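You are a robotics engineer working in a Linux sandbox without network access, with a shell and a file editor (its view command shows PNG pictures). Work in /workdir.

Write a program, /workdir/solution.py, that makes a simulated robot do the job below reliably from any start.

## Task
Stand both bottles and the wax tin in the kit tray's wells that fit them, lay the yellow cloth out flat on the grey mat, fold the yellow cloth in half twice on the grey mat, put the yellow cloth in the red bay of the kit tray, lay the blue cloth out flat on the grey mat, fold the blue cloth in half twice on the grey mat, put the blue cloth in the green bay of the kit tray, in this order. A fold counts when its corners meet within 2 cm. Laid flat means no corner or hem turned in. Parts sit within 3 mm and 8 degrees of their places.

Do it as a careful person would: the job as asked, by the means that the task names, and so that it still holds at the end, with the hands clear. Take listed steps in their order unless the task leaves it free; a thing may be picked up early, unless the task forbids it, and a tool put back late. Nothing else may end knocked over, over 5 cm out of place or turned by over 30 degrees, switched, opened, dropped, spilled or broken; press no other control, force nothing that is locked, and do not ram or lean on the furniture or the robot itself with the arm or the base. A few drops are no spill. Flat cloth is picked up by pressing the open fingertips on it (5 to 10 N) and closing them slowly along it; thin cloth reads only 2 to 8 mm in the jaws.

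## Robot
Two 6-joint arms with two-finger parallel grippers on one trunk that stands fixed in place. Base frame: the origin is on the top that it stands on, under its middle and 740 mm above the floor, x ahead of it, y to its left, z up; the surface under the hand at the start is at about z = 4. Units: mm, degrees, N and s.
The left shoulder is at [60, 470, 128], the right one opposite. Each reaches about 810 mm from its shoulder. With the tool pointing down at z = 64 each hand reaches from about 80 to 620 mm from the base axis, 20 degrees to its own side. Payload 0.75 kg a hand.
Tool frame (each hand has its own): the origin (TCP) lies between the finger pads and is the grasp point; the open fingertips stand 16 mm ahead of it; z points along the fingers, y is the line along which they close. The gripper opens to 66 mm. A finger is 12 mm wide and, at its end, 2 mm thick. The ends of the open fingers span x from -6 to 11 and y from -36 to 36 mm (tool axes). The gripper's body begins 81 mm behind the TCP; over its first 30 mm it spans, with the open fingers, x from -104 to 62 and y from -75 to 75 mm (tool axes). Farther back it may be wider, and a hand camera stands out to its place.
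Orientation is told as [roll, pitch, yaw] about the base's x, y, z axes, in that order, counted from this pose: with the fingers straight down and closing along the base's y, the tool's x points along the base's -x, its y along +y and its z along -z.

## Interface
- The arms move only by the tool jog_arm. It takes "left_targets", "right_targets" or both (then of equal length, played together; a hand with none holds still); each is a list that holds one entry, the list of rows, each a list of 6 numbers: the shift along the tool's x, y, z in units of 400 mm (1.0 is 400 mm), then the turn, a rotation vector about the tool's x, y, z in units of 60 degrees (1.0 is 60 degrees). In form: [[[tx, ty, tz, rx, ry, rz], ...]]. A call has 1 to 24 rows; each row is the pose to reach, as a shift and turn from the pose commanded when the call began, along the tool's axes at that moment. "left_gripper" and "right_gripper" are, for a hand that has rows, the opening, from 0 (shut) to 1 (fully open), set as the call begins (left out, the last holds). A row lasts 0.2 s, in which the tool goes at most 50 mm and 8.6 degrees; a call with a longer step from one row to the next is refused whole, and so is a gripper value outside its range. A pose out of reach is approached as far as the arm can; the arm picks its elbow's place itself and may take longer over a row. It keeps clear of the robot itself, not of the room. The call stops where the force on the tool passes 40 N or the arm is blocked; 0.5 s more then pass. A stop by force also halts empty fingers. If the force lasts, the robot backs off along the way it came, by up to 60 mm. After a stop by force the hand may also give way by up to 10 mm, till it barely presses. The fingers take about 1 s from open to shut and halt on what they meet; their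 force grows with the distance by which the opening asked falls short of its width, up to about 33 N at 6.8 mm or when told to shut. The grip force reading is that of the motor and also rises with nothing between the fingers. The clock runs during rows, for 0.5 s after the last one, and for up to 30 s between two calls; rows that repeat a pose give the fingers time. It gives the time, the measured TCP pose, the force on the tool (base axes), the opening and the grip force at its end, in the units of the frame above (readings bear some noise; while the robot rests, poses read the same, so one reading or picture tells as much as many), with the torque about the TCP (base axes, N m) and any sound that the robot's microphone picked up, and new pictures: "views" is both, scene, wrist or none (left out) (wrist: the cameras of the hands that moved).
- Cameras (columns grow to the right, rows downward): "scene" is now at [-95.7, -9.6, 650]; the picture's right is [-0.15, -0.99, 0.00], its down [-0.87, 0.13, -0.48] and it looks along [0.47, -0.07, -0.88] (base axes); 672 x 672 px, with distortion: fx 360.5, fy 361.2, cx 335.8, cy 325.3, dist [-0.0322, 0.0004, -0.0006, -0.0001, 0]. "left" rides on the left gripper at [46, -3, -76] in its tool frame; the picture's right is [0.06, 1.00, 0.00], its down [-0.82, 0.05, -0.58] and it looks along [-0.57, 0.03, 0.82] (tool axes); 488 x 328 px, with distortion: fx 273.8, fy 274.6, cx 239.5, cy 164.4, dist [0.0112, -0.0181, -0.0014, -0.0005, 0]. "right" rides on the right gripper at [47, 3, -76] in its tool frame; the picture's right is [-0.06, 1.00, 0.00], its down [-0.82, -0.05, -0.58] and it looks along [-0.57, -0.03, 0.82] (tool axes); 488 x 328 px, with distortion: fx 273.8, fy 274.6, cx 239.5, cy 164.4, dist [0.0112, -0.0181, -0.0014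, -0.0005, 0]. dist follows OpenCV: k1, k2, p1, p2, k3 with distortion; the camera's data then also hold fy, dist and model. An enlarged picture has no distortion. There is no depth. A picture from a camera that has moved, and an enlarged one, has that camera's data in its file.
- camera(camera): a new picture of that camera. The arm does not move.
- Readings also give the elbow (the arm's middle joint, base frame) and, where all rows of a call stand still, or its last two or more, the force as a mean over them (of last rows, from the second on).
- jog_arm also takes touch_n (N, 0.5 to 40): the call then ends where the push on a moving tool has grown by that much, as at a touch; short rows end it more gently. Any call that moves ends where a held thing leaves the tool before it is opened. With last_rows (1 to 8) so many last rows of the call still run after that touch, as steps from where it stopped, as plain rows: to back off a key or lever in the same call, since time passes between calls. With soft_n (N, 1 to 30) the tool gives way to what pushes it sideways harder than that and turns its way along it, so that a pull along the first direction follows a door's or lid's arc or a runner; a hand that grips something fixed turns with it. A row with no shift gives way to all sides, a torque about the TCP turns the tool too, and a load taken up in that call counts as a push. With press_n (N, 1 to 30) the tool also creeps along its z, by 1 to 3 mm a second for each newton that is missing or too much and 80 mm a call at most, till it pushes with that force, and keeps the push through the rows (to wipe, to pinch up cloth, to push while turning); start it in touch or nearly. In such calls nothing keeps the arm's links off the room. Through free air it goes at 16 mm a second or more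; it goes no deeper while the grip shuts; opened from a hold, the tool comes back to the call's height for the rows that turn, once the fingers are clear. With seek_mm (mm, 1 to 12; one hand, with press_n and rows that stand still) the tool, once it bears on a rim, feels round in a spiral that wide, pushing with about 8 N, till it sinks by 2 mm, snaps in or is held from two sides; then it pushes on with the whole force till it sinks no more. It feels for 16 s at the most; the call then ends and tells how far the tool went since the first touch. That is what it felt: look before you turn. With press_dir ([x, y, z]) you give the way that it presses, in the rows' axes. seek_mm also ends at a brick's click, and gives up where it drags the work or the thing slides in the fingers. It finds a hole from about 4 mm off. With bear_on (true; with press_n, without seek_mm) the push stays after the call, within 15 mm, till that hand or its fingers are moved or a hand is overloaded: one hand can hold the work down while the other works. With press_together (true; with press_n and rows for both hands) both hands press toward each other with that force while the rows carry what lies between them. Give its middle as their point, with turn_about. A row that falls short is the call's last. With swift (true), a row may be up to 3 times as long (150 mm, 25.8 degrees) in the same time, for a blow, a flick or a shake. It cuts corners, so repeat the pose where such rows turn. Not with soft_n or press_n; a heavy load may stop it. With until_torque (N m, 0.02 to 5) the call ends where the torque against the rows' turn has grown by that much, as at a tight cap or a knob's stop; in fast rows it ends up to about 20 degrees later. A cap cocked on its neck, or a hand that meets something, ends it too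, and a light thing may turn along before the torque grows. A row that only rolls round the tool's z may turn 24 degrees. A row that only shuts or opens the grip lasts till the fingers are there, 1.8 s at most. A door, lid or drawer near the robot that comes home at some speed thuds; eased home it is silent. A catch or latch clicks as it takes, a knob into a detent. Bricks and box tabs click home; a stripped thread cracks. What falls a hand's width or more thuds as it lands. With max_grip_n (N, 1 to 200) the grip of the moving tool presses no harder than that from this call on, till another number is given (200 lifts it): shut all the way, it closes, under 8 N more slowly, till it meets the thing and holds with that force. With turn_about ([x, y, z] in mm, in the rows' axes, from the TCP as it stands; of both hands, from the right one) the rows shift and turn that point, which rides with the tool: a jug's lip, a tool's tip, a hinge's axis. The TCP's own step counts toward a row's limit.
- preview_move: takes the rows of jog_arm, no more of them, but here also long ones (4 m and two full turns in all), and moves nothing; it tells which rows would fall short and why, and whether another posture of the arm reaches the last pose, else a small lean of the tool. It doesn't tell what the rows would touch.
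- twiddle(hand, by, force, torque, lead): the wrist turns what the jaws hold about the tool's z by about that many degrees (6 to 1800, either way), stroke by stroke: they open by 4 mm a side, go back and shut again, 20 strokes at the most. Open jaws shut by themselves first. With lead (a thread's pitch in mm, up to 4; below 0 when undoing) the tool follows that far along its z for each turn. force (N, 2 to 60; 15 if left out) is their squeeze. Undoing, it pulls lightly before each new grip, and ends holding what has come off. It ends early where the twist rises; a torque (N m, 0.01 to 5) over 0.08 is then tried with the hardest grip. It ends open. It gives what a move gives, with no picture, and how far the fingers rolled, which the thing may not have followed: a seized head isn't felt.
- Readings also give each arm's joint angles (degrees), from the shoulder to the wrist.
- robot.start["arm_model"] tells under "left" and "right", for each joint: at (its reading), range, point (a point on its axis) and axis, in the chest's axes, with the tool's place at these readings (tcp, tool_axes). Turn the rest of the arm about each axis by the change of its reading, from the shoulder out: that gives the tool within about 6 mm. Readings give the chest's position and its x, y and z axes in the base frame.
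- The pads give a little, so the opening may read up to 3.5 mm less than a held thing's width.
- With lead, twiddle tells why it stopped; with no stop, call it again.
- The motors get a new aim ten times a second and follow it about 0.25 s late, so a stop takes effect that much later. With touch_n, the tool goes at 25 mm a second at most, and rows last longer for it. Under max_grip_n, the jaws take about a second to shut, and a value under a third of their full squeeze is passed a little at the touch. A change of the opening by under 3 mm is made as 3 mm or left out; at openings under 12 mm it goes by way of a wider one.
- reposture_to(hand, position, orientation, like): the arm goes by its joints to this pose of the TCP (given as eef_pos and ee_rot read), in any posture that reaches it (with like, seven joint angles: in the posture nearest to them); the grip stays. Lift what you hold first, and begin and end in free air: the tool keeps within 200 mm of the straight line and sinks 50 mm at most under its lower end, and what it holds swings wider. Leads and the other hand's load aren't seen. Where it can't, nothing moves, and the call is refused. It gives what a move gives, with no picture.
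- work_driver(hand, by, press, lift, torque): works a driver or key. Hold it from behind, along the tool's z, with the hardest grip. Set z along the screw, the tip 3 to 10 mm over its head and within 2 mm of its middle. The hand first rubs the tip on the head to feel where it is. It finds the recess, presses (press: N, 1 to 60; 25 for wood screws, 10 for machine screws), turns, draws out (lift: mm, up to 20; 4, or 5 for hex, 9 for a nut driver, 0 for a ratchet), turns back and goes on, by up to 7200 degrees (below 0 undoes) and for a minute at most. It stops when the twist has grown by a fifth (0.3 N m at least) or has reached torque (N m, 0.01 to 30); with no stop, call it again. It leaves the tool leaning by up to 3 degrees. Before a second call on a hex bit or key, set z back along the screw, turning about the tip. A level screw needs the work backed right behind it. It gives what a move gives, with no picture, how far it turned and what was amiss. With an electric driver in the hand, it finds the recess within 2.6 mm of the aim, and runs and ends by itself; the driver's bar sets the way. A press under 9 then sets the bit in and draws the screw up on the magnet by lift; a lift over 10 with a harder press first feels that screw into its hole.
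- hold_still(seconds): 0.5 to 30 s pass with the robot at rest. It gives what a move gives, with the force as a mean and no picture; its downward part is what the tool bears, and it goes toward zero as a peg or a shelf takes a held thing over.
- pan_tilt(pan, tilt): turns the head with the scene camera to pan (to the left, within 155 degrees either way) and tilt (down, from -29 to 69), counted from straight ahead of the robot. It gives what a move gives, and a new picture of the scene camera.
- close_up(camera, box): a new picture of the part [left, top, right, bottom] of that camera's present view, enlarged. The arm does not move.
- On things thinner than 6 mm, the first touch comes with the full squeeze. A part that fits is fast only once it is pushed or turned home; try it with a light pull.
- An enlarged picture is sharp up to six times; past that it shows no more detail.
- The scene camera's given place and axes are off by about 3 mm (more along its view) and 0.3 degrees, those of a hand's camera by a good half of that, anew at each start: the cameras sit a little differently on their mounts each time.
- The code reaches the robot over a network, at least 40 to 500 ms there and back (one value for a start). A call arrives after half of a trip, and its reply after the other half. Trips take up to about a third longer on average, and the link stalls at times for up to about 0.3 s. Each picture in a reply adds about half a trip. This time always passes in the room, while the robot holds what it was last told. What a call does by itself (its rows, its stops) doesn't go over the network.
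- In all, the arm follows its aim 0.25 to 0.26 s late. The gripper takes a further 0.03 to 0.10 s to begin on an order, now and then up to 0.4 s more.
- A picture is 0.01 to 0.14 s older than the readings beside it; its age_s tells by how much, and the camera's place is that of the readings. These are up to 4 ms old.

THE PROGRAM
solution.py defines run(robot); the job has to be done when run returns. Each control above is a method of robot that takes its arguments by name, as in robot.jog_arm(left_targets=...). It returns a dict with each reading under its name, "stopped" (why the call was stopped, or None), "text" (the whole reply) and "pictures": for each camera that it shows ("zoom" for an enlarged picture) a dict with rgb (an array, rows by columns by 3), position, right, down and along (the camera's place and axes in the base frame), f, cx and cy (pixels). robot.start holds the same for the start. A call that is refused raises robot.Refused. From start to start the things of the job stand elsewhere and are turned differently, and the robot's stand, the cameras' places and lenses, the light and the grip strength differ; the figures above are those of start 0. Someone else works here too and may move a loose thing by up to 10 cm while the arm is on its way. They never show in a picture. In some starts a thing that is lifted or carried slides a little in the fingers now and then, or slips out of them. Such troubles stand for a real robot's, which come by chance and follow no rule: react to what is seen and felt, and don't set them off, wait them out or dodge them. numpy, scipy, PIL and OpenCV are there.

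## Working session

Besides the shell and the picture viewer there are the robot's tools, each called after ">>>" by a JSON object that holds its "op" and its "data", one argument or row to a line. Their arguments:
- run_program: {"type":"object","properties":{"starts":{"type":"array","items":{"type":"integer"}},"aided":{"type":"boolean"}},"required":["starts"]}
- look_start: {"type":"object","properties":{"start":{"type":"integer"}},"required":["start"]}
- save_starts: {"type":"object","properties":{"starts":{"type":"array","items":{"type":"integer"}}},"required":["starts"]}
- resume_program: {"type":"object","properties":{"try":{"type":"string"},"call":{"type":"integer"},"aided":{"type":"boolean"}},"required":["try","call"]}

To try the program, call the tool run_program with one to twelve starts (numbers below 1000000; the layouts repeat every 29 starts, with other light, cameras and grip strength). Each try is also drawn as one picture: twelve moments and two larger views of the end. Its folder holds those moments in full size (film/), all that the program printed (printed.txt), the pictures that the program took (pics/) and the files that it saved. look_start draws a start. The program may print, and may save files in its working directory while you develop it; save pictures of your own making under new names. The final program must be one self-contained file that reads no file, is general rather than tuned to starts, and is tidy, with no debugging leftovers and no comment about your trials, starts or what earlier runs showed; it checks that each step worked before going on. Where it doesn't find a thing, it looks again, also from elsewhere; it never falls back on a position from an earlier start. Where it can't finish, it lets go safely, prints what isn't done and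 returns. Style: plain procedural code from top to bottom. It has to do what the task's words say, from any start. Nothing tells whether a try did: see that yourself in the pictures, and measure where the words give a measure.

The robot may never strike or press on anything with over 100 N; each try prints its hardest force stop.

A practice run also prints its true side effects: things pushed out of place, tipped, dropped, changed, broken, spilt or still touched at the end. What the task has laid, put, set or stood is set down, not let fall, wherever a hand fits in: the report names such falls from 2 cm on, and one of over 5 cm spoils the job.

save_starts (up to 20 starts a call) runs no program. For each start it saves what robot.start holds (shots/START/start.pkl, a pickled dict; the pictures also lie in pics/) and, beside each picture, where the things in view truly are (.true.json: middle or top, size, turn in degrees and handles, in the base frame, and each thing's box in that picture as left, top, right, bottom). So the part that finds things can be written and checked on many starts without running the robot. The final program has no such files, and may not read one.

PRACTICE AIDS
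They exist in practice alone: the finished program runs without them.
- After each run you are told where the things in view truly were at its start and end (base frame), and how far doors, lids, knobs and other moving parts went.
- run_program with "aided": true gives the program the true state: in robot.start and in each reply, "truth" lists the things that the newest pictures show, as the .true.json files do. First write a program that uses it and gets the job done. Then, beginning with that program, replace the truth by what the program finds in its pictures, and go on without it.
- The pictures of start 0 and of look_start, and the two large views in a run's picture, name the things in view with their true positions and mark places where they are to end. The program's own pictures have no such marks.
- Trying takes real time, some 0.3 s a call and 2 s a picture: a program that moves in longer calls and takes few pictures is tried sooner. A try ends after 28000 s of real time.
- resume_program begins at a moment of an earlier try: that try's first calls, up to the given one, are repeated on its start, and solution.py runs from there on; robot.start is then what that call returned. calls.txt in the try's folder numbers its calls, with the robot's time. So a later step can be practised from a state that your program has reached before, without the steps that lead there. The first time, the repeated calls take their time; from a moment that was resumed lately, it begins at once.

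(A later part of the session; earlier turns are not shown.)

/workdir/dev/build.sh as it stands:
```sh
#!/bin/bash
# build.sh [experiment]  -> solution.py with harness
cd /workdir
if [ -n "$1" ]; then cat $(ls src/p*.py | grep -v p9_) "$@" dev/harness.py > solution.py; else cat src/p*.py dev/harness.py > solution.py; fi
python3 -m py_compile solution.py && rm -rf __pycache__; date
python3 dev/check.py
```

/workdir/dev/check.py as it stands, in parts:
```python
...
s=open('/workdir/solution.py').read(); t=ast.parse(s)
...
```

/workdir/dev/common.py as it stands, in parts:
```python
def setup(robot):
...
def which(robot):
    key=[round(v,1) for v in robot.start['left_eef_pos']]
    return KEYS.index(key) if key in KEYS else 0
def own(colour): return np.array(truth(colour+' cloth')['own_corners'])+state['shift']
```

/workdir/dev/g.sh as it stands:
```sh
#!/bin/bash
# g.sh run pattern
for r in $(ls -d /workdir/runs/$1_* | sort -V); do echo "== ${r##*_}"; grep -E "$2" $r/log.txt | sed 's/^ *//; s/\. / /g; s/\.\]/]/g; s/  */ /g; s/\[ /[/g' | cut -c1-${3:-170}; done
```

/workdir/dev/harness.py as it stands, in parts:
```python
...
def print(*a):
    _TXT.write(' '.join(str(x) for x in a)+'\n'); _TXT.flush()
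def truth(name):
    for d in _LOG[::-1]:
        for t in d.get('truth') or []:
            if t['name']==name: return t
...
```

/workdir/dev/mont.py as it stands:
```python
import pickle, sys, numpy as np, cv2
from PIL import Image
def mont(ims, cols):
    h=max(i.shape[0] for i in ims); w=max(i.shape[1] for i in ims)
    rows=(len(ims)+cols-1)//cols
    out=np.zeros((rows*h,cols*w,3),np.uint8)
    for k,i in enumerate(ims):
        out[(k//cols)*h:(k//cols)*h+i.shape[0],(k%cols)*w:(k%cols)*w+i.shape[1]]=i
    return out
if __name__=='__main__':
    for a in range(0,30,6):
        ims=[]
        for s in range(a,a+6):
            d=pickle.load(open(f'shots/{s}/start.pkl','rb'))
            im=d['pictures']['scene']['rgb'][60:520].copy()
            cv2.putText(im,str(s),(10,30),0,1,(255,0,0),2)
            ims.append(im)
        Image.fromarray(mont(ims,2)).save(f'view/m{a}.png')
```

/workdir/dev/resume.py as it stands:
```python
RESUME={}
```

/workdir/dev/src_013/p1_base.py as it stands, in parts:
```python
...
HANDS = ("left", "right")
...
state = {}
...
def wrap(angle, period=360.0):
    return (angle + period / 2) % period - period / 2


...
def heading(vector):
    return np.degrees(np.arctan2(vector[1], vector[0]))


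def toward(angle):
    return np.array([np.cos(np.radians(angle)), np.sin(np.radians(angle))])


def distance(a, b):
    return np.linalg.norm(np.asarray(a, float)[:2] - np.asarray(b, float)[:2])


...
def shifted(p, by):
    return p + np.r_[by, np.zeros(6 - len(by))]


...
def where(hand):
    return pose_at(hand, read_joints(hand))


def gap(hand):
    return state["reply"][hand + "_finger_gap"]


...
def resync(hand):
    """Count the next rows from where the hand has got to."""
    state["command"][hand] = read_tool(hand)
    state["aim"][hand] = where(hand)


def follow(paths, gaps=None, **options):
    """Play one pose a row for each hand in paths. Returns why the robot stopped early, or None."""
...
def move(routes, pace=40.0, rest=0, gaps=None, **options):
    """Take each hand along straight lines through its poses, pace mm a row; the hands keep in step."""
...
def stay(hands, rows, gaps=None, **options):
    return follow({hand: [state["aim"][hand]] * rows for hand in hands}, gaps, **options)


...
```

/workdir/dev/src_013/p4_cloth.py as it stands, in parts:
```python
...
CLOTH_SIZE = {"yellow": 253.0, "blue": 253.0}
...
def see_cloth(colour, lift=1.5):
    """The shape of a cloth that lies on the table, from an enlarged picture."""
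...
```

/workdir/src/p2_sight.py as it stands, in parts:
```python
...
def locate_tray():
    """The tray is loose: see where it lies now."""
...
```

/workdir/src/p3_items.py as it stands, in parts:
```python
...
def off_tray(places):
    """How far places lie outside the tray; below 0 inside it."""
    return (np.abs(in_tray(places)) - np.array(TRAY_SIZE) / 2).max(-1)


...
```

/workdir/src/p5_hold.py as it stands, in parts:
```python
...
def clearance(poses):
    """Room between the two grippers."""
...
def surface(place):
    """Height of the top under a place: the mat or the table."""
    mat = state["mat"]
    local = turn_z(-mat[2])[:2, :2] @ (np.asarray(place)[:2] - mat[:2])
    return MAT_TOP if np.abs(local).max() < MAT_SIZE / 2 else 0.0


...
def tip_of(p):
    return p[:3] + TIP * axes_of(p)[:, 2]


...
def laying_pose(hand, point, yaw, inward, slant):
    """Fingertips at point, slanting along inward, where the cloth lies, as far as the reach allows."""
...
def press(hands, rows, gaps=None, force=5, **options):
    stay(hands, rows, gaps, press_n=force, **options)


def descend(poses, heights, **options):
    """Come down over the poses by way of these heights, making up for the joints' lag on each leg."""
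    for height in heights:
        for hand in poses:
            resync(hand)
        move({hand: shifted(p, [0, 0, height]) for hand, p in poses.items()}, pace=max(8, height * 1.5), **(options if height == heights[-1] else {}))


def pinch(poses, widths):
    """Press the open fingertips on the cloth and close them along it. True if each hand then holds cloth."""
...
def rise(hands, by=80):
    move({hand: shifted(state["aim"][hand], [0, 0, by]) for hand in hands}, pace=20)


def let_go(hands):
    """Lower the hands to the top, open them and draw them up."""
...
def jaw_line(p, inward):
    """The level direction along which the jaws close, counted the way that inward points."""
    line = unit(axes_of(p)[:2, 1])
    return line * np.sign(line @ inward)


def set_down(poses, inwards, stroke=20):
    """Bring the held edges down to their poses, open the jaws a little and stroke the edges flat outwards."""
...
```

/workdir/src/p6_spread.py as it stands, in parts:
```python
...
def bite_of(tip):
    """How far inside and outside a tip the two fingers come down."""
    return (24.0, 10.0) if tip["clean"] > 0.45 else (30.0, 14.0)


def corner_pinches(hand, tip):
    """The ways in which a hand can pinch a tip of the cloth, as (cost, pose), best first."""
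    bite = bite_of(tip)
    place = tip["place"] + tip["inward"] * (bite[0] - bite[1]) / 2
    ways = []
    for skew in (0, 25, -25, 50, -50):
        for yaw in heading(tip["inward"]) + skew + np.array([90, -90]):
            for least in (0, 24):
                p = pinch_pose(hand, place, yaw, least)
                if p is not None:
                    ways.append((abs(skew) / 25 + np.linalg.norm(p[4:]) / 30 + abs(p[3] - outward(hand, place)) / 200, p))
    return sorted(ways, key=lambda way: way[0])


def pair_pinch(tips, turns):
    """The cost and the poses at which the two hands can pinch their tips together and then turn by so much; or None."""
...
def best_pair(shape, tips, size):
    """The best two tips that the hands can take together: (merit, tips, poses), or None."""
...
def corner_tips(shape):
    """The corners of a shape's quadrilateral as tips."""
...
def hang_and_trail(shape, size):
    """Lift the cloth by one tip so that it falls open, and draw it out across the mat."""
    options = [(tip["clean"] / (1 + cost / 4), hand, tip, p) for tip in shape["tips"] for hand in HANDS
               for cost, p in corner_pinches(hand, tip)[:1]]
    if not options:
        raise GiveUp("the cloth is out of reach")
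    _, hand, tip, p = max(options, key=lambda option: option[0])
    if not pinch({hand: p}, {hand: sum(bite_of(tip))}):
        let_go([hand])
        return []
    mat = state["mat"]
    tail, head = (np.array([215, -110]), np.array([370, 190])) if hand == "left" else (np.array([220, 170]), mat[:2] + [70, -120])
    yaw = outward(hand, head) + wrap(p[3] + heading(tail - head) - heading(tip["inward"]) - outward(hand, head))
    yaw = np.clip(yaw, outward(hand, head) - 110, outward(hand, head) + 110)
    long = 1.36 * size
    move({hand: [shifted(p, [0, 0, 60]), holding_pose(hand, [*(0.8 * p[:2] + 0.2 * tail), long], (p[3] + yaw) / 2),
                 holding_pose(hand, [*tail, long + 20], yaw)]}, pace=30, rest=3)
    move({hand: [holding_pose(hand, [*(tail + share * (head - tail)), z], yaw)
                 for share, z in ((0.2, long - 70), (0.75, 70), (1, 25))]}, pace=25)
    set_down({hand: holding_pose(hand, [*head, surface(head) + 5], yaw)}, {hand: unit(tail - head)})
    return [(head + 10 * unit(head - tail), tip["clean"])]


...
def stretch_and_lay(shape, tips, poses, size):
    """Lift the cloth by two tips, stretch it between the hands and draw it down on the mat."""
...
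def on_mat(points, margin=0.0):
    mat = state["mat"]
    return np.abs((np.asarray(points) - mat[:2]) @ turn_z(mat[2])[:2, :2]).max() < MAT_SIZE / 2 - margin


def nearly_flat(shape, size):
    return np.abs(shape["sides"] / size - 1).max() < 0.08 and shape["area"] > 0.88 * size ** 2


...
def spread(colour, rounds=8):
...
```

```bash
cd /workdir; cat src/p3_items.py
```

```text
# ---------------------------------------------------------------- seeing the bottles and the tin

# Colours are shares of their strongest channel. A ring is an edge round an item: its height, its radius, the way
# across it (outwards, upwards) and the colours before and after. The band is a height and colour of the side wall.
PLAIN, BLACK, TEAL = np.array([[1, 1, 1], [0.75, 0.75, 0.75], [0.4, 0.9, 1]])
LEMON, ORANGE, BRASS = np.array([[1, 0.95, 0.4], [1, 0.7, 0.2], [1, 0.85, 0.55]])
ITEMS = {
    "white polish bottle": {
        "radius": 19.0, "height": 110.0, "grip": 60.0, "well": (110, -89), "band": (48, TEAL),
        "rings": [(25.5, 19, (0, 1), PLAIN, TEAL), (70.5, 19, (0, 1), TEAL, PLAIN), (91, 10.2, (-1, 1), PLAIN, BLACK)]},
    "lemon oil bottle": {
        "radius": 14.5, "height": 85.0, "grip": 48.0, "well": (0, -89), "band": (36, LEMON),
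        "rings": [(18, 14.5, (0, 1), ORANGE, LEMON), (54.5, 14.5, (0, 1), LEMON, ORANGE), (70.5, 10.5, (-1, 1), ORANGE, PLAIN)]},
    "wax tin": {
        "radius": 25.0, "height": 34.0, "grip": 36.0, "well": (-110, -89), "band": None,
        "rings": [(34, 22, (1, 0), PLAIN, BRASS)]},
}
UP = np.array([0.0, 0.0, 1.0])
SURE = 0.3


def likeness(camera, item, feet, axes, coarse):
    """How well the picture matches the item at each of feet along each of axes, give or take coarse mm; 1 at best."""
    if "tint" not in camera:
        image = balanced(camera)[0]
        camera["tint"] = image / (image.max(2, keepdims=True) + 12)
    half = np.array(camera["tint"].shape[1::-1]) / 2
    feet, axes = (np.array(rows)[:, None] for rows in np.broadcast_arrays(np.atleast_2d(feet), np.atleast_2d(axes)))
    side = np.cross(axes, camera["position"] - feet)
    aside = np.linalg.norm(side, axis=2, keepdims=True) + 1e-6
    side, front = side / aside, np.cross(side, axes) / aside

    def spokes(angles):
        return np.cos(angles) * front + np.sin(angles) * side

    def contrast(points, across, before, after):
        pixels = project(camera, points)
        reach = 1.2 + 0.5 * coarse * camera["f"] / np.linalg.norm(points - camera["position"], axis=2, keepdims=True)
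        step = project(camera, points + across) - pixels
        step *= reach / (np.linalg.norm(step, axis=2, keepdims=True) + 1e-9)
        change = (sample(camera["tint"], pixels + step) - sample(camera["tint"], pixels - step)) @ (after - before)
        shown = (np.abs(pixels - half) < half - reach - 1).all(2)
        return np.tanh(2 * shown * change / np.sum((after - before) ** 2)).mean(1)

    scores = []
    for z, radius, (out, up), before, after in item["rings"]:
        arc = 0.85 * np.arccos(np.minimum(radius / aside, 1)) if up else np.full(aside.shape, 3.0)
        ring = spokes(arc * np.linspace(-1, 1, 17)[:, None])
        scores.append(contrast(feet + z * axes + radius * ring, out * ring + up * axes, before, after) * (arc[:, 0, 0] > 0.4))
    if item["band"]:
        z, colour = item["band"]
        flanks = spokes(np.arccos(np.minimum(item["radius"] / aside, 1)) * np.repeat([-1, 1], 4)[:, None])
        heights = z + np.tile([-13, -5, 5, 13], 2)[:, None]
        scores.append(contrast(feet + heights * axes + item["radius"] * flanks, flanks, colour, PLAIN))
    return np.mean(scores, 0)


def best_of(score, guess, spans, steps):
    """The numbers within spans of the guess that score best, found on ever finer grids; and their score."""
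    spans, steps = np.array(spans, float), np.array(steps, float)
    for _ in range(4):
        ranges = [np.arange(-span, span + step / 2, step) for span, step in zip(spans, steps)]
        options = guess + np.stack(np.meshgrid(*ranges), -1).reshape(-1, len(ranges))
        scores = np.concatenate([score(options[first:first + 8000], steps[0]) for first in range(0, len(options), 8000)])
        guess, spans, steps = options[scores.argmax()], 1.5 * steps, steps / 2
    return guess, scores.max()


def in_tray(places):
    """Places in the tray's own frame."""
    return (np.asarray(places)[..., :2] - state["tray"][:2]) @ turn_z(state["tray"][2])[:2, :2]


def off_tray(places):
    """How far places lie outside the tray; below 0 inside it."""
    return (np.abs(in_tray(places)) - np.array(TRAY_SIZE) / 2).max(-1)


def footing(item, places):
    """Where the item's foot is if it stands at places: on the table, on the tray's top, or down in its well or a bay."""
    local = in_tray(places)
    sunk = (np.linalg.norm(local - item["well"], axis=-1) < 6) | (local[..., 1] > BAYS[RED][1] - BAY_SIZE[1] / 2)
    return np.insert(places, 2, np.where(off_tray(places) > 0, 0, np.where(sunk, TRAY_FLOOR, TRAY_TOP)), -1)


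def standing_at(camera, item, near, within, z=None):
    """Where the item's foot is, if it stands within a rectangle round near, and how sure that is."""
    def feet(places):
        return footing(item, places) if z is None else np.insert(places, 2, z, -1)

    place, sure = best_of(lambda places, coarse: likeness(camera, item, feet(places), UP, coarse),
                          np.array(near[:2], float), np.ones(2) * within, (2.5, 2.5))
    return feet(place), sure


def in_hand(item):
    """The held item's foot in the right tool's axes, its tilt about the jaws' line, and how sure that is."""
    camera, p = wrist_camera("right"), where("right")
    tool = axes_of(p)

    def lie(numbers):
        tilt = np.radians(numbers[:, 3])
        axes = np.c_[np.sin(tilt), 0 * tilt, -np.cos(tilt)]
        return numbers[:, :3] - item["grip"] * axes, axes

    def score(numbers, coarse):
        feet, axes = lie(numbers)
        return likeness(camera, item, p[:3] + feet @ tool.T, axes @ tool.T, coarse) - np.abs(numbers) @ [0.002, 0.004, 0.001, 0.004]

    slide = min(0.3 * item["height"], 30)
    numbers, sure = best_of(score, np.array([0.0, 0.0, slide - 6, 0.0]), (7.5, 1.5, slide, 18), (1.5, 1.5, 2, 3))
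    return lie(numbers[None])[0][0], numbers[3], sure


def item_views():
    """Pictures of the table beside the tray: one from the head, then from the right hand at one place after another."""
    park("right")
    yield scene_zoom(np.array([[40, -720, 0], [40, -420, 0], [700, -720, 110], [700, -330, 110]]))
    for swing in (0, 35, -35):
        for target in ([120, -640, 30], [270, -590, 30], [440, -580, 30], [620, -470, 30]):
            views = [gazing("right", target, outward("right", target) + swing, slant, far)
                     for slant in (35, 25, 15, 5) for far in (380, 320)]
            for p in [p for p in views if p[2] > 170 and reachable("right", p, 15)][:1]:
                travel({"right": p}, {"right": FULL_GAP})
                stay(["right"], 1, views="wrist")
                yield wrist_camera("right")


def find_items(names):
    """The feet of those of the named items that can be found."""
    found = dict.fromkeys(names, (None, SURE))
    for camera in item_views() if names else ():
        for name in names:
            if found[name][1] < 1.3 * SURE:
                found[name] = max(found[name], standing_at(camera, ITEMS[name], (380, -510), (350, 210)), key=lambda seen: seen[1])
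        if all(sure >= 1.3 * SURE for _, sure in found.values()):
            break
    print("   FOUND", [(name[:5], foot, round(sure, 2)) for name, (foot, sure) in found.items()])
    return {name: foot for name, (foot, _) in found.items() if foot is not None}


# ---------------------------------------------------------------- standing them in their wells

def well_of(item):
    return placed(item["well"], state["tray"])


def grasp_yaw(item, foot, others):
    """The yaw that leaves the open fingers room beside the other items and the tray."""
    def crowding(yaw):
        fingers = foot[:2] + np.outer([-50, -36, 36, 50], toward(yaw + 90))
        tight = [ITEMS[name]["radius"] + 20 - np.linalg.norm(fingers - place[:2], axis=1).min() for name, place in others.items()]
        low = foot[2] + item["grip"] - TIP < TRAY_TOP + 6 and foot[2] == 0
        return max(tight + [0]) + low * max(14 - off_tray(fingers[1:3]).min(), 0) + abs(yaw - outward("right", foot)) / 30

    return min(outward("right", foot) + np.arange(-90, 91, 15), key=crowding)


def grips(item):
    """Whether the jaws are closed on the item's body."""
    return abs(gap("right") - 2 * item["radius"] + 1.5) < 4


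def centre(p, point=(0, 0, 0), within=1.2):
    """Move to pose p and correct the hand until a point of the tool is over the place that it has at p."""
    for _ in range(5):
        resync("right")
        move({"right": p}, pace=12)
        here = where("right")
        if distance(here[:3] + axes_of(here) @ point, p[:3] + axes_of(p) @ point) < within:
            break


def clear_of_items(item):
    """Open the jaws a little wider than the item and draw the hand up."""
    stay(["right"], 2, {"right": min(2 * item["radius"] + 18, FULL_GAP)})
    resync("right")
    move({"right": at_height(state["aim"]["right"], max(state["aim"]["right"][2], 170))}, pace=25)


def take_item(item, foot, others):
    """Come down on the item, looking at each stage whether it is still there, and grip it."""
    for _ in range(4):
        yaw, top = grasp_yaw(item, foot, others), item["height"] + TIP
        travel({"right": pose(foot, max(foot[2] + top + 50, 160), yaw)}, {"right": FULL_GAP})
        for back, height, within in ((25, top + 28, 12), (0, top + 10, 6), (0, item["grip"] + 8, 5)):
            resync("right")
            stopped = move({"right": pose(foot[:2] - back * toward(yaw), foot[2] + height, yaw)}, pace=20, rest=1, views="wrist")
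            last, (foot, sure) = foot, standing_at(wrist_camera("right"), item, foot, 110)
            print("   STAGE", height, foot - last, round(sure, 2))
            if stopped or sure < SURE / 2 or distance(last, foot) > within:
                break
        else:
            centre(pose(foot, foot[2] + item["grip"], yaw), within=2)
            stay(["right"], 1, {"right": 0}, views=OPTION.get("views"))
            if grips(item):
                return True
        clear_of_items(item)
        if sure < SURE:
            break
    return False


def crowded(points, others, room, ends=()):
    """By how much each point lacks room from the other items and the arm's base; no more is asked than the ends have."""
    obstacles = [(foot[:2], ITEMS[name]["radius"] + room) for name, foot in others.items()]
    lacks = [min([need] + [distance(end, place) for end in ends]) - np.linalg.norm(points - place, axis=-1)
             for place, need in obstacles + [(state["arm"]["right"]["shoulder"][:2], 150)]]
    return np.max(lacks + [np.linalg.norm(points - state["arm"]["right"]["shoulder"][:2], axis=-1) - 600], 0).clip(0)


BESIDE_TRAY = grid((120, -660), (700, -260), 0, 15).reshape(-1, 3)[:, :2]


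def carry_item(item, others):
    """Bring the held item over its well, low down if there is a way round the others. False if it slips."""
    start, well = where("right"), well_of(item)
    share = np.linspace(0, 1, 25)[:, None, None]
    ways = np.vstack([start[:2] + share * (BESIDE_TRAY - start[:2]), BESIDE_TRAY + share * (well - BESIDE_TRAY)])
    tight = crowded(ways, others, 52, (start, well)).max(0)
    best = np.argmin(np.linalg.norm(BESIDE_TRAY - start[:2], axis=1) + np.linalg.norm(BESIDE_TRAY - well, axis=1) + 40 * tight)
    z = item["grip"] + (50 if tight[best] < 6 else 135)
    for route in (at_height(start, z), at_height(start, z), [pose(BESIDE_TRAY[best], z, start[3]), pose(well, z, outward("right", well))]):
        resync("right")
        if move({"right": route}, pace=22) or not grips(item):
            return False
    return True


def upright_over(item, foot):
    """The pose at which the held item stands upright at foot, and its foot in the tool's axes; as it now lies in the jaws."""
    stay(["right"], 1, views="wrist")
    held, tilt, sure = in_hand(item)
    yaw = outward("right", foot)
    p = pose(foot, foot[2], yaw, -tilt * toward(yaw))
    print("   HELD", held, tilt, round(sure, 2))
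    return shifted(p, -axes_of(p) @ (held * [1, 0, 1])), held * [1, 0, 1]


def insert_item(item):
    """Lower the held item into its well; where it comes to rest on the rim, lift it and aim anew."""
    for _ in range(2):
        rim, foot = upright_over(item, np.r_[well_of(item), TRAY_TOP])
        for height, within in ((18, 6), (10, 2), (4, 1.2)):
            centre(shifted(rim, [0, 0, height]), foot, within)
        stay(["right"], 1, views="wrist")
        for height in (-1, -8):
            resync("right")
            move({"right": shifted(rim, [0, 0, height])}, pace=4)
        if where("right")[2] < rim[2] - 4 or not grips(item):
            press(["right"], 7, force=4, views=OPTION.get("views"))
            return True
        resync("right")
        move({"right": shifted(rim, [0, 0, 34])}, pace=15)
        locate_tray()
    return False


def put_aside(item, others):
    """Stand the held item on the nearest free part of the table."""
    here = where("right")
    cost = np.linalg.norm(BESIDE_TRAY - here[:2], axis=1) + 20 * crowded(BESIDE_TRAY, others, 60)
    spot = BESIDE_TRAY[np.argmin(cost + 20 * (item["radius"] + 18 - off_tray(BESIDE_TRAY)).clip(0))]
    resync("right")
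    move({"right": shifted(here, [0, 0, 25])}, pace=12)
    down, _ = upright_over(item, np.r_[spot, 0])
    move({"right": [np.r_[here[:2], down[2] + 42, down[3:]], shifted(down, [0, 0, 42])]}, pace=15)
    descend({"right": down}, (20, 5))
    press(["right"], 5, force=3)


def stand_item(item, foot, others):
    """Take an item to its well. False if it has been left somewhere else."""
    locate_tray()
    if not take_item(item, foot, others):
        return False
    inserted = carry_item(item, others) and insert_item(item)
    if not inserted and gap("right") > 10:
        put_aside(item, others)
    clear_of_items(item)
    return inserted


def reseat(item):
    """Centre an item that is caught on its well's rim, by closing the jaws on it one way and then the other."""
    well = well_of(item)
    for yaw in (outward("right", well) + 85, outward("right", well)):
        p = pose(well, TRAY_FLOOR + item["grip"] + 5, yaw)
        travel({"right": at_height(p, 170)}, {"right": FULL_GAP})
        descend({"right": p}, (item["height"] - item["grip"] + 45, 25))
        centre(p)
        stay(["right"], 1, {"right": 0})
        press(["right"], 4, force=4)
        clear_of_items(item)


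def off_wells():
    """For each item, how far it is seen from standing on the floor of its well."""
    park(*HANDS)
    locate_tray()
    wells = np.array([well_of(item) for item in ITEMS.values()])
    camera = scene_zoom(np.vstack([np.insert(wells, 2, z, 1) for z in (0, 110)]), 20)
    seen = {name: standing_at(camera, item, well_of(item), 30, TRAY_FLOOR) for name, item in ITEMS.items()}
    print("   INWELL", [((seen[name][0][:2] - well_of(item)).round(1).tolist(), round(float(seen[name][1]), 2)) for name, item in ITEMS.items()])
    return {name: distance(foot, well_of(ITEMS[name])) + 30 * max(1.5 * SURE - sure, 0) for name, (foot, sure) in seen.items()}


def stand_items():
    """Stand the bottles and the tin in their wells, the tallest first. Returns those that are not in."""
    off, reseated = dict.fromkeys(ITEMS, np.inf), []
    for _ in range(6):
        for name in [name for name in ITEMS if 2.8 < off[name] < 22 and reseated.count(name) < 2]:
            reseat(ITEMS[name])
            reseated.append(name)
            off[name] = 0
        feet = find_items([name for name in ITEMS if off[name] > 4])
        feet.update({name: np.r_[well_of(item), TRAY_FLOOR] for name, item in ITEMS.items() if off[name] <= 4})
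        for name in [name for name in ITEMS if name in feet and off[name] > 4]:
            if not stand_item(ITEMS[name], feet.pop(name), feet):
                break
            feet[name] = np.r_[well_of(ITEMS[name]), TRAY_FLOOR]
        off = off_wells()
        if max(off.values()) <= 2.8:
            break
    return [name for name in ITEMS if off[name] > 4]
```

```bash
cd /workdir; python3 -c "
import json
t=json.load(open('shots/0/pics/000_scene.true.json')) if __import__('os').path.exists('shots/0/pics/000_scene.true.json') else None
print(t)
" | cut -c1-3000; ls shots/0 shots/0/pics; dev/g.sh 016 'SEEN' 200 | head -50
```

```text
{'time_s': 0.0, 'things': [{'name': 'white polish bottle', 'centre': [347.0, -538.0, 55.0], 'size': [38.0, 38.0, 110.0], 'yaw': 105.0, 'tilt': 0, 'foot_top_z': [0.0, 110.0], 'box': [529, 224, 569, 268]}, {'name': 'lemon oil bottle', 'centre': [552.0, -510.0, 43.0], 'size': [29.0, 29.0, 85.0], 'yaw': 119.0, 'tilt': 0, 'foot_top_z': [0.0, 85.0], 'box': [488, 169, 512, 204]}, {'name': 'wax tin', 'centre': [234.0, -532.0, 17.0], 'size': [50.0, 50.0, 34.0], 'yaw': -158.0, 'tilt': 0, 'foot_top_z': [0.0, 34.0], 'box': [545, 286, 577, 314]}, {'name': 'yellow cloth', 'centre': [217.0, 231.0, 16.0], 'corners': [[313.0, 177.0, 8.0], [281.0, 345.0, 5.0], [153.0, 266.0, 2.0], [260.0, 122.0, 7.0]], 'top_z': 56.0, 'own_corners': [[189.0, 257.0, 2.0], [171.0, 189.0, 36.0], [260.0, 122.0, 7.0], [281.0, 345.0, 5.0]], 'lies_open': 0.4, 'box': [136, 313, 247, 395]}, {'name': 'grey mat', 'top': [345.0, -10.0, 4.0], 'size': [330.0, 330.0], 'yaw': -90.0}, {'name': 'red bay of the kit tray', 'top': [267.0, -297.0, 5.0], 'size': [177.0, 171.0], 'yaw': -90.0}, {'name': 'blue cloth', 'centre': [496.0, 291.0, 15.0], 'corners': [[597.0, 255.0, 1.0], [593.0, 308.0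, 1.0], [426.0, 336.0, 2.0], [467.0, 216.0, 8.0]], 'top_z': 48.0, 'own_corners': [[422.0, 325.0, 1.0], [485.0, 272.0, 1.0], [597.0, 255.0, 1.0], [527.0, 289.0, 33.0]], 'lies_open': 0.23, 'box': [138, 217, 202, 281]}, {'name': 'green bay of the kit tray', 'top': [444.0, -297.0, 5.0], 'size': [177.0, 171.0], 'yaw': -90.0}, {'name': 'kit tray', 'centre': [355.0, -330.0, 12.0], 'size': [256.0, 360.0, 23.0], 'yaw': -90.0, 'tilt': 0, 'foot_top_z': [0.0, 23.0], 'box': [377, 200, 540, 350]}]}
shots/0:
pics
start.pkl

shots/0/pics:
000_left.json
000_left.png
000_left.true.json
000_right.json
000_right.png
000_right.true.json
000_scene.json
000_scene.png
000_scene.true.json
== start0
SEEN yellow area 0.39 sides [214 180 189 161] miss [6 99 9 13] rag 65 | open 0.4 z [2 36 7 5] D [78, 115, 127, 153, 193, 224]
SEEN yellow area 1.01 sides [251 255 257 255] miss [8 4 6 10] rag 2 | open 0.98 z [17 5 16 19] D [234, 242, 243, 251, 338, 348]
SEEN yellow area 1.00 sides [255 250 252 257] miss [7 2 7 9] rag 2 | open 0.97 z [15 5 16 19] D [230, 238, 246, 254, 335, 349]
SEEN yellow area 1.00 sides [254 249 254 257] miss [7 2 1 9] rag 2 | open 0.98 z [15 5 12 19] D [239, 245, 245, 252, 335, 359]
SEEN yellow area 1.01 sides [253 249 255 257] miss [7 2 0 2] rag 1 | open 0.99 z [15 5 12 14] D [239, 252, 253, 254, 347, 359]
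SEEN yellow area 0.52 sides [258 132 258 130] miss [11 1 1 2] rag 5 | open 0.52 z [10 5 8 24] D [21, 29, 234, 237, 255, 259]
SEEN yellow area 0.52 sides [253 131 259 132] miss [10 8 1 2] rag 6 | open 0.52 z [10 5 16 27] D [22, 34, 234, 237, 256, 261]
SEEN yellow area 0.53 sides [256 129 259 135] miss [11 7 0 3] rag 4 | open 0.52 z [7 6 13 27] D [24, 33, 235, 240, 253, 260]
SEEN yellow area 0.54 sides [262 132 260 136] miss [11 5 1 4] rag 4 | open 0.53 z [10 5 5 27] D [24, 35, 232, 243, 254, 266]
SEEN yellow area 0.53 sides [265 130 257 137] miss [14 6 1 6] rag 8 | open 0.51 z [9 5 6 26] D [26, 39, 222, 243, 248, 270]
SEEN yellow area 0.36 sides [212 158 134 134] miss [14 16 2 2] rag 13 | open 0.35 z [8 4 10 24] D [20, 23, 38, 167, 184, 195]
== start1
SEEN yellow area 0.40 sides [236 211 185 162] miss [2 120 14 11] rag 66 | open 0.41 z [1 18 1 5] D [103, 106, 125, 137, 227, 229]
SEEN yellow area 0.42 sides [135 196 251 140] miss [20 4 44 33] rag 37 | open 0.43 z [1 20 1 5] D [110, 124, 135, 145, 233, 233]
SEEN yellow area 0.46 sides [205 210 210 113] miss [35 3 31 24] rag 27 | open 0.46 z [1 2 1 5] D [121, 125, 148, 166, 236, 243]
SEEN yellow area 0.47 sides [208 214 208 112] miss [36 2 28 23] rag 27 | open 0.47 z [1 2 1 5] D [123, 125, 147, 173, 235, 245]
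SEEN yellow area 0.48 sides [216 219 203 109] miss [34 6 23 22] rag 26 | open 0.48 z [1 1 1 5] D [125, 125, 154, 183, 240, 246]
SEEN yellow area 0.48 sides [213 222 210 109] miss [34 6 25 22] rag 26 | open 0.49 z [1 1 1 5] D [125, 126, 153, 184, 240, 247]
SEEN yellow area 0.49 sides [219 227 210 108] miss [34 8 24 22] rag 27 | open 0.49 z [1 1 1 5] D [125, 127, 157, 192, 242, 247]
== start2
SEEN blue area 0.33 sides [91 212 141 168] miss [1 12 9 24] rag 19 | open 0.32 z [1 1 1 1] D [72, 122, 141, 150, 155, 218]
SEEN blue area 0.65 sides [242 179 284 190] miss [2 34 23 33] rag 43 | open 0.64 z [1 5 5 1] D [137, 171, 230, 236, 246, 324]
SEEN blue area 0.64 sides [240 179 281 187] miss [4 32 25 33] rag 45 | open 0.64 z [1 5 5 1] D [132, 172, 231, 237, 243, 319]
SEEN blue area 0.85 sides [279 262 251 154] miss [1 22 1 13] rag 29 | open 0.84 z [5 5 7 5] D [128, 233, 237, 246, 257, 328]
SEEN blue area 0.98 sides [250 260 255 243] miss [12 2 10 9] rag 12 | open 0.96 z [8 5 6 5] D [238, 241, 244, 248, 338, 349]
SEEN blue area 1.01 sides [255 257 253 256] miss [13 1 6 3] rag 10 | open 0.98 z [4 5 11 3] D [243, 247, 247, 249, 340, 357]
SEEN blue area 1.00 sides [254 257 254 255] miss [16 2 6 3] rag 11 | open 0.98 z [4 5 11 3] D [243, 243, 246, 247, 335, 357]
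SEEN blue area 1.00 sides [255 258 252 254] miss [14 2 7 1] rag 11 | open 0.97 z [3 5 11 1] D [243, 245, 245, 248, 340, 354]
SEEN blue area 0.55 sides [248 151 262 131] miss [3 11 6 2] rag 12 | open 0.53 z [1 8 6 2] D [30, 35, 227, 237, 248, 254]
SEEN blue area 0.56 sides [249 152 263 131] miss [1 11 5 3] rag 10 | open 0.54 z [1 7 6 2] D [28, 34, 235, 239, 253, 255]
SEEN blue area 0.55 sides [242 151 261 134] miss [3 10 7 4] rag 8 | open 0.53 z [8 8 5 4] D [27, 30, 235, 237, 250, 251]
SEEN blue area 0.56 sides [252 150 262 129] miss [0 12 4 2] rag 4 | open 0.54 z [3 7 4 4] D [23, 31, 242, 243, 254, 256]
SEEN blue area 0.53 sides [240 151 259 129] miss [2 12 6 7] rag 9 | open 0.51 z [1 7 1 2] D [17, 30, 232, 236, 245, 247]
SEEN blue area 0.28 sides [126 152 130 131] miss [0 5 6 4] rag 3 | open 0.27 z [11 6 3 3] D [11, 16, 17, 17, 22, 30]
== start3
SEEN yellow area 0.38 sides [170 185 148 177] miss [14 23 17 56] rag 38 | open 0.39 z [1 30 1 2] D [88, 105, 122, 122, 185, 190]
SEEN yellow area 0.42 sides [104 214 159 299] miss [12 6 25 11] rag 23 | open 0.43 z [6 5 3 5] D [4, 103, 106, 242, 243, 326]
SEEN yellow area 0.50 sides [454 12 168 409] miss [57 129 121 5] rag 169 | open 0.51 z [22 5 11 7] D [13, 232, 234, 239, 243, 356]
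SEEN yellow area 0.49 sides [470 199 234 413] miss [56 142 8 8] rag 165 | open 0.51 z [21 5 8 5] D [7, 231, 236, 236, 238, 356]
SEEN yellow area 0.97 sides [259 258 242 242] miss [11 2 7 10] rag 9 | open 0.95 z [5 11 7 5] D [216, 247, 248, 251, 329, 351]
SEEN yellow area 1.02 sides [257 257 254 252] miss [10 1 7 2] rag 3 | open 0.98 z [1 8 1 5] D [241, 248, 249, 250, 336, 362]
SEEN yellow area 1.01 sides [253 258 259 248] miss [8 2 8 2] rag 3 | open 0.97 z [1 8 1 5] D [245, 245, 247, 248, 335, 361]
SEEN yellow area 0.54 sides [260 143 257 126] miss [2 17 2 0] rag 10 | open 0.53 z [2 3 8 9] D [14, 30, 232, 236, 253, 258]
SEEN yellow area 0.54 sides [254 139 261 130] miss [4 11 4 3] rag 2 | open 0.52 z [7 5 8 10] D [18, 30, 241, 243, 253, 254]
SEEN yellow area 0.48 sides [267 170 214 167] miss [31 19 64 24] rag 46 | open 0.44 z [4 6 -25 9] D [120, 134, 145, 174, 191, 250]
SEEN yellow area 0.49 sides [264 181 232 168] miss [25 2 95 21] rag 60 | open 0.45 z [4 6 -23 8] D [120, 138, 146, 187, 191, 255]
SEEN yellow area 0.46 sides [241 95 235 165] miss [13 2 15 31] rag 20 | open 0.45 z [4 8 -22 9] D [119, 137, 147, 179, 195, 252]
== start4
SEEN yellow area 0.45 sides [210 190 192 150] miss [40 22 26 22] rag 35 | open 0.43 z [1 2 1 1] D [108, 114, 115, 136, 201, 219]
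```

```bash
cd /workdir; cat dev/load.py dev/tips.py | head -80; cat dev/src_013/p7_fold.py | head -80; grep -n "def set_down" -A14 dev/src_013/*.py
```

```text
import pickle,glob,os,sys,numpy as np,cv2
np.set_printoptions(linewidth=200,suppress=True,precision=2)
def src(*names):
    return ''.join(open(f).read() for f in sorted(glob.glob('/workdir/src/p*.py')) if not names or os.path.basename(f)[:2] in names)
from mont import mont
def show(ims,cols,name='a',scale=1):
    im=mont(ims,cols)
    if scale!=1: im=cv2.resize(im,None,fx=scale,fy=scale,interpolation=cv2.INTER_AREA)
    cv2.imwrite(f'/workdir/view/{name}.png',im[...,::-1])
def runs(n=None):
    al=sorted(glob.glob('/workdir/runs/*_*')); n=n or al[-1].split('/')[-1].split('_')[0]
    return sorted([r for r in al if r.split('/')[-1].split('_')[0]=='%03d'%int(n)],key=lambda r:int(''.join(c for c in r.split('_')[-1] if c.isdigit()) or 0))
def log(run):
    L=pickle.load(open(run+'/log.pkl','rb'))
    files={c:sorted(glob.glob(f'{run}/pics/*_{c}.png'),key=lambda f:int(os.path.basename(f).split('_')[0])) for c in('scene','left','right','zoom')}
    for d in L:
        for c,p in d['pictures'].items(): p['file']=files[c][p['n']] if p['n']<len(files[c]) else None
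    return L
def pic(d,c=None):
    p=d['pictures'][c] if c else next(iter(d['pictures'].values()))
    return dict(p,rgb=cv2.imread(p['file'])[...,::-1].copy())
def label(im,t):
    im=np.ascontiguousarray(im).copy(); cv2.putText(im,str(t),(4,16),0,0.55,(0,0,0),3); cv2.putText(im,str(t),(4,16),0,0.55,(0,255,0),1); return im
import sys; sys.path.insert(0,'/workdir/dev')
from load import *
exec(src())
def cam_of(d):
    st=pickle.loads(d['state']); return nudged(pic(d),st['scene error']),st
def true_of(L,i,name):
    for d in L[i::-1]:
        for t in d.get('truth') or []:
            if t['name']==name: return t
def draw(cam,sh,t,shift,z=3):
    im=cam['rgb'].copy()
    px=lambda p:tuple(int(v) for v in project(cam,np.r_[p[:2],z if len(p)<3 else p[2]]))
    if t:
        for k,c in enumerate(t['own_corners']): cv2.circle(im,px(np.array(c)+shift),5,(255,0,255),-1)
    if sh:
        for tp in sh['tips']:
            cv2.line(im,px(tp['place']),px(tp['place']-12*tp['inward']),(255,0,0),2); q=px(tp['place']-22*tp['inward'])
            cv2.putText(im,'%d'%(100*tp['clean']),(q[0]-12,q[1]+8),0,0.8,(0,0,0),4);cv2.putText(im,'%d'%(100*tp['clean']),(q[0]-12,q[1]+8),0,0.8,(255,255,255),2)
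    return im
if __name__=='__main__':
    ims=[]
    for n in (9,10):
      for r in runs(n):
        L=log(r)
        zs=[i for i,d in enumerate(L) if 'zoom' in d['pictures']][2:]
        for i in zs[:1]+zs[-1:]:
            cam,st=cam_of(L[i]); shift=np.r_[st['mat'][:2]-true_of(L,i,'grey mat')['top'][:2],0]
            col=max(('yellow','blue'),key=lambda c:cloth_mask(cam,c).sum())
            sh=cloth_shape(cam,col,3); ims.append(label(draw(cam,sh,true_of(L,i,col+' cloth'),shift),f'{r[-8:]} {i} {sh["area"]:.0f}'))
    show(ims[:15],5,scale=0.5)
    print(np.array(L[0]['arm_model']['left']['range']))


# ---------------------------------------------------------------- folding and stowing a cloth

def fold_across(colour, shape):
    """Lay the far corners on the near ones, with both hands."""
    corners = corner_tips(shape)
    tips, goals = {"left": corners[3], "right": corners[2]}, {"left": corners[0], "right": corners[1]}
    turns = {hand: -90 * SIDE[hand] for hand in HANDS}
    _, poses = pair_pinch(tips, NEAT_BITE, turns)
    if not pinch(poses, sum(NEAT_BITE)):
        let_go(HANDS)
        return False
    starts = {hand: tips[hand]["place"] + NEAT_BITE[0] * tips[hand]["inward"] for hand in HANDS}
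    ends = {hand: goals[hand]["place"] + NEAT_BITE[0] * goals[hand]["inward"] for hand in HANDS}
    high = 0.42 * distance(starts["left"], ends["left"])

    def arc(share):
        along, up = (1 - np.cos(np.pi * share)) / 2, np.sin(np.pi * share)
        return holding_poses({hand: np.r_[starts[hand] + along * (ends[hand] - starts[hand]), MAT_TOP + high * up] for hand in HANDS},
                             {hand: poses[hand][3] + along * turns[hand] for hand in HANDS})

    through(*[arc(share) for share in (0.12, 0.25, 0.37, 0.5)], pace=15)
    camera = scene_zoom(np.insert(shape["corners"], 2, 0, 1))
    tell(colour + " cloth")
    downs = {hand: laying_pose(hand, np.r_[ends[hand], MAT_TOP + 7], poses[hand][3] + turns[hand], goals[hand]["inward"], OPTION["slant"])
             for hand in HANDS}
    through(arc(0.63), arc(0.75), {hand: shifted(p, [0, 0, 20]) for hand, p in downs.items()}, pace=15)
    set_down(downs, {hand: goals[hand]["inward"] for hand in HANDS})
    return True


def fold_along(colour, shape):
    """Lay the right end of the folded cloth on its left end."""
    near_left, near_right, far_right, far_left = shape["corners"]
    share, (depth, outside) = OPTION["share"], OPTION["bite"]
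    start, end = near_right + share * (far_right - near_right), near_left + share * (far_left - near_left)
    way = unit(end - start)
    p = pinch_pose("right", start + way * (depth - outside) / 2, heading(way) - 90)
    if not pinch({"right": p}, depth + outside):
        let_go(["right"])
        return False
    start, end = start + depth * way, end - depth * way
    high = 0.42 * distance(start, end)
    arc = [holding_pose("right", np.r_[start + (1 - np.cos(np.pi * share)) / 2 * (end - start), MAT_TOP + high * np.sin(np.pi * share)], p[3])
           for share in (0.12, 0.25, 0.37, 0.5, 0.63, 0.75)]
    down = laying_pose("right", np.r_[end, MAT_TOP + 9], p[3], -way, 0)
    move({"right": arc[:4]}, pace=15)
    scene_zoom(np.insert(shape["corners"], 2, 0, 1))
    tell(colour + " cloth")
    move({"right": arc[4:] + [shifted(down, [0, 0, 20])]}, pace=15)
    set_down({"right": down}, {"right": -way})
    return True
dev/src_013/p5_hold.py:120:def set_down(poses, inwards):
dev/src_013/p5_hold.py-121-    """Bring the held edges down to their poses, open the jaws a little and draw them off outwards."""
dev/src_013/p5_hold.py-122-    descend(poses, (8, 0), views=OPTION.get("views"))
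dev/src_013/p5_hold.py-123-    stay(poses, 2, dict.fromkeys(poses, 14), views=OPTION.get("views"))
dev/src_013/p5_hold.py-124-    move({hand: [shifted(state["aim"][hand], np.r_[-far * inwards[hand], up]) for far, up in ((24, 12), (30, 80))] for hand in poses}, pace=15)
dev/src_013/p5_hold.py-125-
dev/src_013/p5_hold.py-126-
dev/src_013/p5_hold.py-127-def pull_taut():
dev/src_013/p5_hold.py-128-    """Draw the hands apart until the cloth between them is taut. Returns how far apart the fingertips then are."""
dev/src_013/p5_hold.py-129-    for hand in ("left", "right", "left"):
dev/src_013/p5_hold.py-130-        before = where(hand)
dev/src_013/p5_hold.py-131-        apart = axes_of(state["aim"][hand]).T @ [0, SIDE[hand], 0]
dev/src_013/p5_hold.py-132-        stay([hand], 14, press_n=2, press_dir=apart.round(4).tolist())
dev/src_013/p5_hold.py-133-        if distance(before, where(hand)) < 25:
dev/src_013/p5_hold.py-134-            break
```

```bash
cd /workdir; cp -r src dev/src_018; python3 - <<'E'
import re
p=open('src/p5_hold.py').read()
a=p.index('def set_down'); b=p.index('def pull_taut')
p=p[:a]+'''def set_down(poses, inwards):
    """Bring the held edges down to their poses, open the jaws a little and draw them off outwards."""
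    descend(poses, (8, 0))
    stay(poses, 2, dict.fromkeys(poses, 14))
    move({hand: [shifted(state["aim"][hand], np.r_[-far * inwards[hand], up]) for far, up in ((24, 12), (30, 80))] for hand in poses}, pace=15)


'''+p[b:]
open('src/p5_hold.py','w').write(p)
p=open('src/p6_spread.py').read()
p=p.replace('''    return (24.0, 10.0) if tip["clean"] > 0.45 else (30.0, 14.0)''','''    if "bite" in tip:
        return tip["bite"]
    more = 8 * (state.get("misses", 0) % 3)
    return (24.0 + more, 10.0) if tip["clean"] > 0.45 else (30.0 + more, 14.0)''')
p=p.replace('''                if p is not None:
                    ways''','''                if p is not None and off_tray(place + np.outer([-1, 1], toward(yaw + 90)) * sum(bite) / 2).min() > 14:
                    ways''')
p=p.replace('''        let_go([hand])
        return []''','''        let_go([hand])
        state["misses"] = state.get("misses", 0) + 1
        return []''').replace('''        let_go(HANDS)
        return []''','''        let_go(HANDS)
        state["misses"] = state.get("misses", 0) + 1
        return []''')
open('src/p6_spread.py','w').write(p)
E
cat > dev/e12.py <<'E'
def report(colour,shape):
    t=truth(colour+' cloth'); c=np.array(t['own_corners']) if t else np.zeros((4,3))
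    print('   SEEN',colour,'area %.2f'%(shape['area']/CLOTH_SIZE[colour]**2),'sides',shape['sides'].round(),'miss',shape['missing'].round(),'rag %.0f'%shape['ragged'],'| open',t and t['lies_open'],'z',c[:,2],t and t['top_z'])
PV={'A':(24,10),'B':(15,12),'C':(36,8),'D':(40,-8),'E':(55,-20)}
COMBOS=[(a,int(r)) for a,rs in (('A','0123467'),('B','0346'),('C','23457'),('D','12345'),('E','2345')) for r in rs]
def cstate(colour,shape,i,j=None):
    c=own(colour); tip=corner_tips(shape)[i]
    if j is None: j=int(np.argmin([distance(p,tip['place']) for p in c]))
    return j,[round(float(v),1) for v in ((c[j,:2]-tip['place'])@tip['inward'],c[j,2]-surface(c[j]),shape['missing'][i])]
def release(r,downs,D,w,way):
    H=list(downs); out=lambda h,far,up:shifted(downs[h],np.r_[-far*D[h],up])
    if r==7:
        sl={h:laying_pose(h,tip_of(downs[h])+[0,0,3],downs[h][3],np.array([way,0.]),25) for h in H}
        downs=sl if clearance(sl)>10 else downs
    if r in(4,5):
        move({h:[out(h,6,45),out(h,14,28)] for h in H},pace=14)
        for far,up in ((6,10),(-2,0)):
            for h in H: resync(h)
            move({h:out(h,far,up) for h in H},pace=8)
    else:
        move({h:out(h,0,24) for h in H},pace=14)
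        descend(downs,(14,) if r==3 else (8,0))
    if r==0:
        stay(H,2,dict.fromkeys(H,14))
        move({h:[shifted(state['aim'][h],np.r_[-far*D[h],up]) for far,up in((24,12),(30,80))] for h in H},pace=15); return
    if r in(1,2,5):
        descend(downs,(-6,)); press(H,2,force=3)
        if r==1: press(H,3,dict.fromkeys(H,w),force=3)
        else: follow({h:[shifted(state['aim'][h],-(w/2+3)*s*jaw_line(downs[h],D[h])) for s in(0.5,1,1)] for h in H},dict.fromkeys(H,w),press_n=3)
    elif r==6:
        stay(H,2,dict.fromkeys(H,20)); move({h:shifted(state['aim'][h],np.r_[10*D[h],14]) for h in H},pace=8)
    else: stay(H,2,dict.fromkeys(H,44 if r==3 else 34))
    rise(H)
def trial(colour,shape,far,pv,r):
    tips=corner_tips(shape); I={'left':3 if far else 0,'right':2 if far else 1}; T={h:dict(tips[I[h]],bite=PV[pv]) for h in HANDS}
    inn,o=PV[pv]; way=1 if far else -1
    pr=pair_pinch(T,dict.fromkeys(HANDS,0))
    if pr is None: print('   NOPAIR'); return shape
    poses=pr[1]; B={h:cstate(colour,shape,I[h]) for h in HANDS}; D={h:T[h]['inward'] for h in HANDS}
    pinch(poses,dict.fromkeys(HANDS,inn+o)); g={h:gap(h) for h in HANDS}
    base={h:T[h]['place']+inn*D[h] for h in HANDS}
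    move({h:shifted(poses[h],np.r_[base[h]-tip_of(poses[h])[:2]+[-way*18,0],70]) for h in HANDS},pace=18,views='wrist')
    c=own(colour); U={h:c[B[h][0]]-tip_of(where(h)) for h in HANDS}; at=len(_LOG)-1; g2={h:gap(h) for h in HANDS}
    mat=state['mat']; aim=np.array([min(mat[0],372),np.clip(-35,mat[1]-22,mat[1]+22)]); fix=np.clip(aim-shape['corners'].mean(0),-12,12); fix[0]=way*max(way*fix[0],0)+way*6
    downs={h:shifted(poses[h],np.r_[base[h]+fix-tip_of(poses[h])[:2],5]) for h in HANDS}
    release(r,downs,D,inn+o,way)
    new=see_cloth(colour)
    for h in HANDS:
        j,a=cstate(colour,new,I[h],B[h][0])
        print('   TRIAL',dict(colour=colour,pv=pv,r=r,hand=h,far=far,j=j,before=B[h][1],after=a,g=g[h],g2=g2[h],up=[round(float(U[h][:2]@D[h])),round(float(U[h][2]))],at=at,seen=len(_LOG)-1,i=I[h],skew=round(float(abs(wrap(poses[h][3]+90-heading(D[h]),180)))),
              rag=[round(float(s['ragged'])) for s in(shape,new)],open=truth(colour+' cloth')['lies_open']))
    return new
def run(robot):
    setup(robot); k=which(robot); colour=('yellow','blue')[k%2]; size=CLOTH_SIZE[colour]; rng=np.random.default_rng(k)
    order=list(rng.permutation(len(COMBOS)))+list(rng.permutation(len(COMBOS)))
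    shape=spread(colour,7); n=0
    while state['reply']['time']<1000:
        if not nearly_flat(shape,size) or not on_mat(shape['corners'],-6):
            locate_tray()
            if nearly_flat(shape,size):
                pair=best_pair(shape,corner_tips(shape),size)
                if not pair: return
                stretch_and_lay(shape,pair[1],pair[2],size)
            shape=spread(colour,2); continue
        shape=trial(colour,shape,n%2,*COMBOS[order[n]]); n+=1
        if n>=len(order): break
E
dev/build.sh dev/keys.py dev/resume.py dev/common.py dev/e12.py
```

```text
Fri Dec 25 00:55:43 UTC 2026
undefined: set()
```

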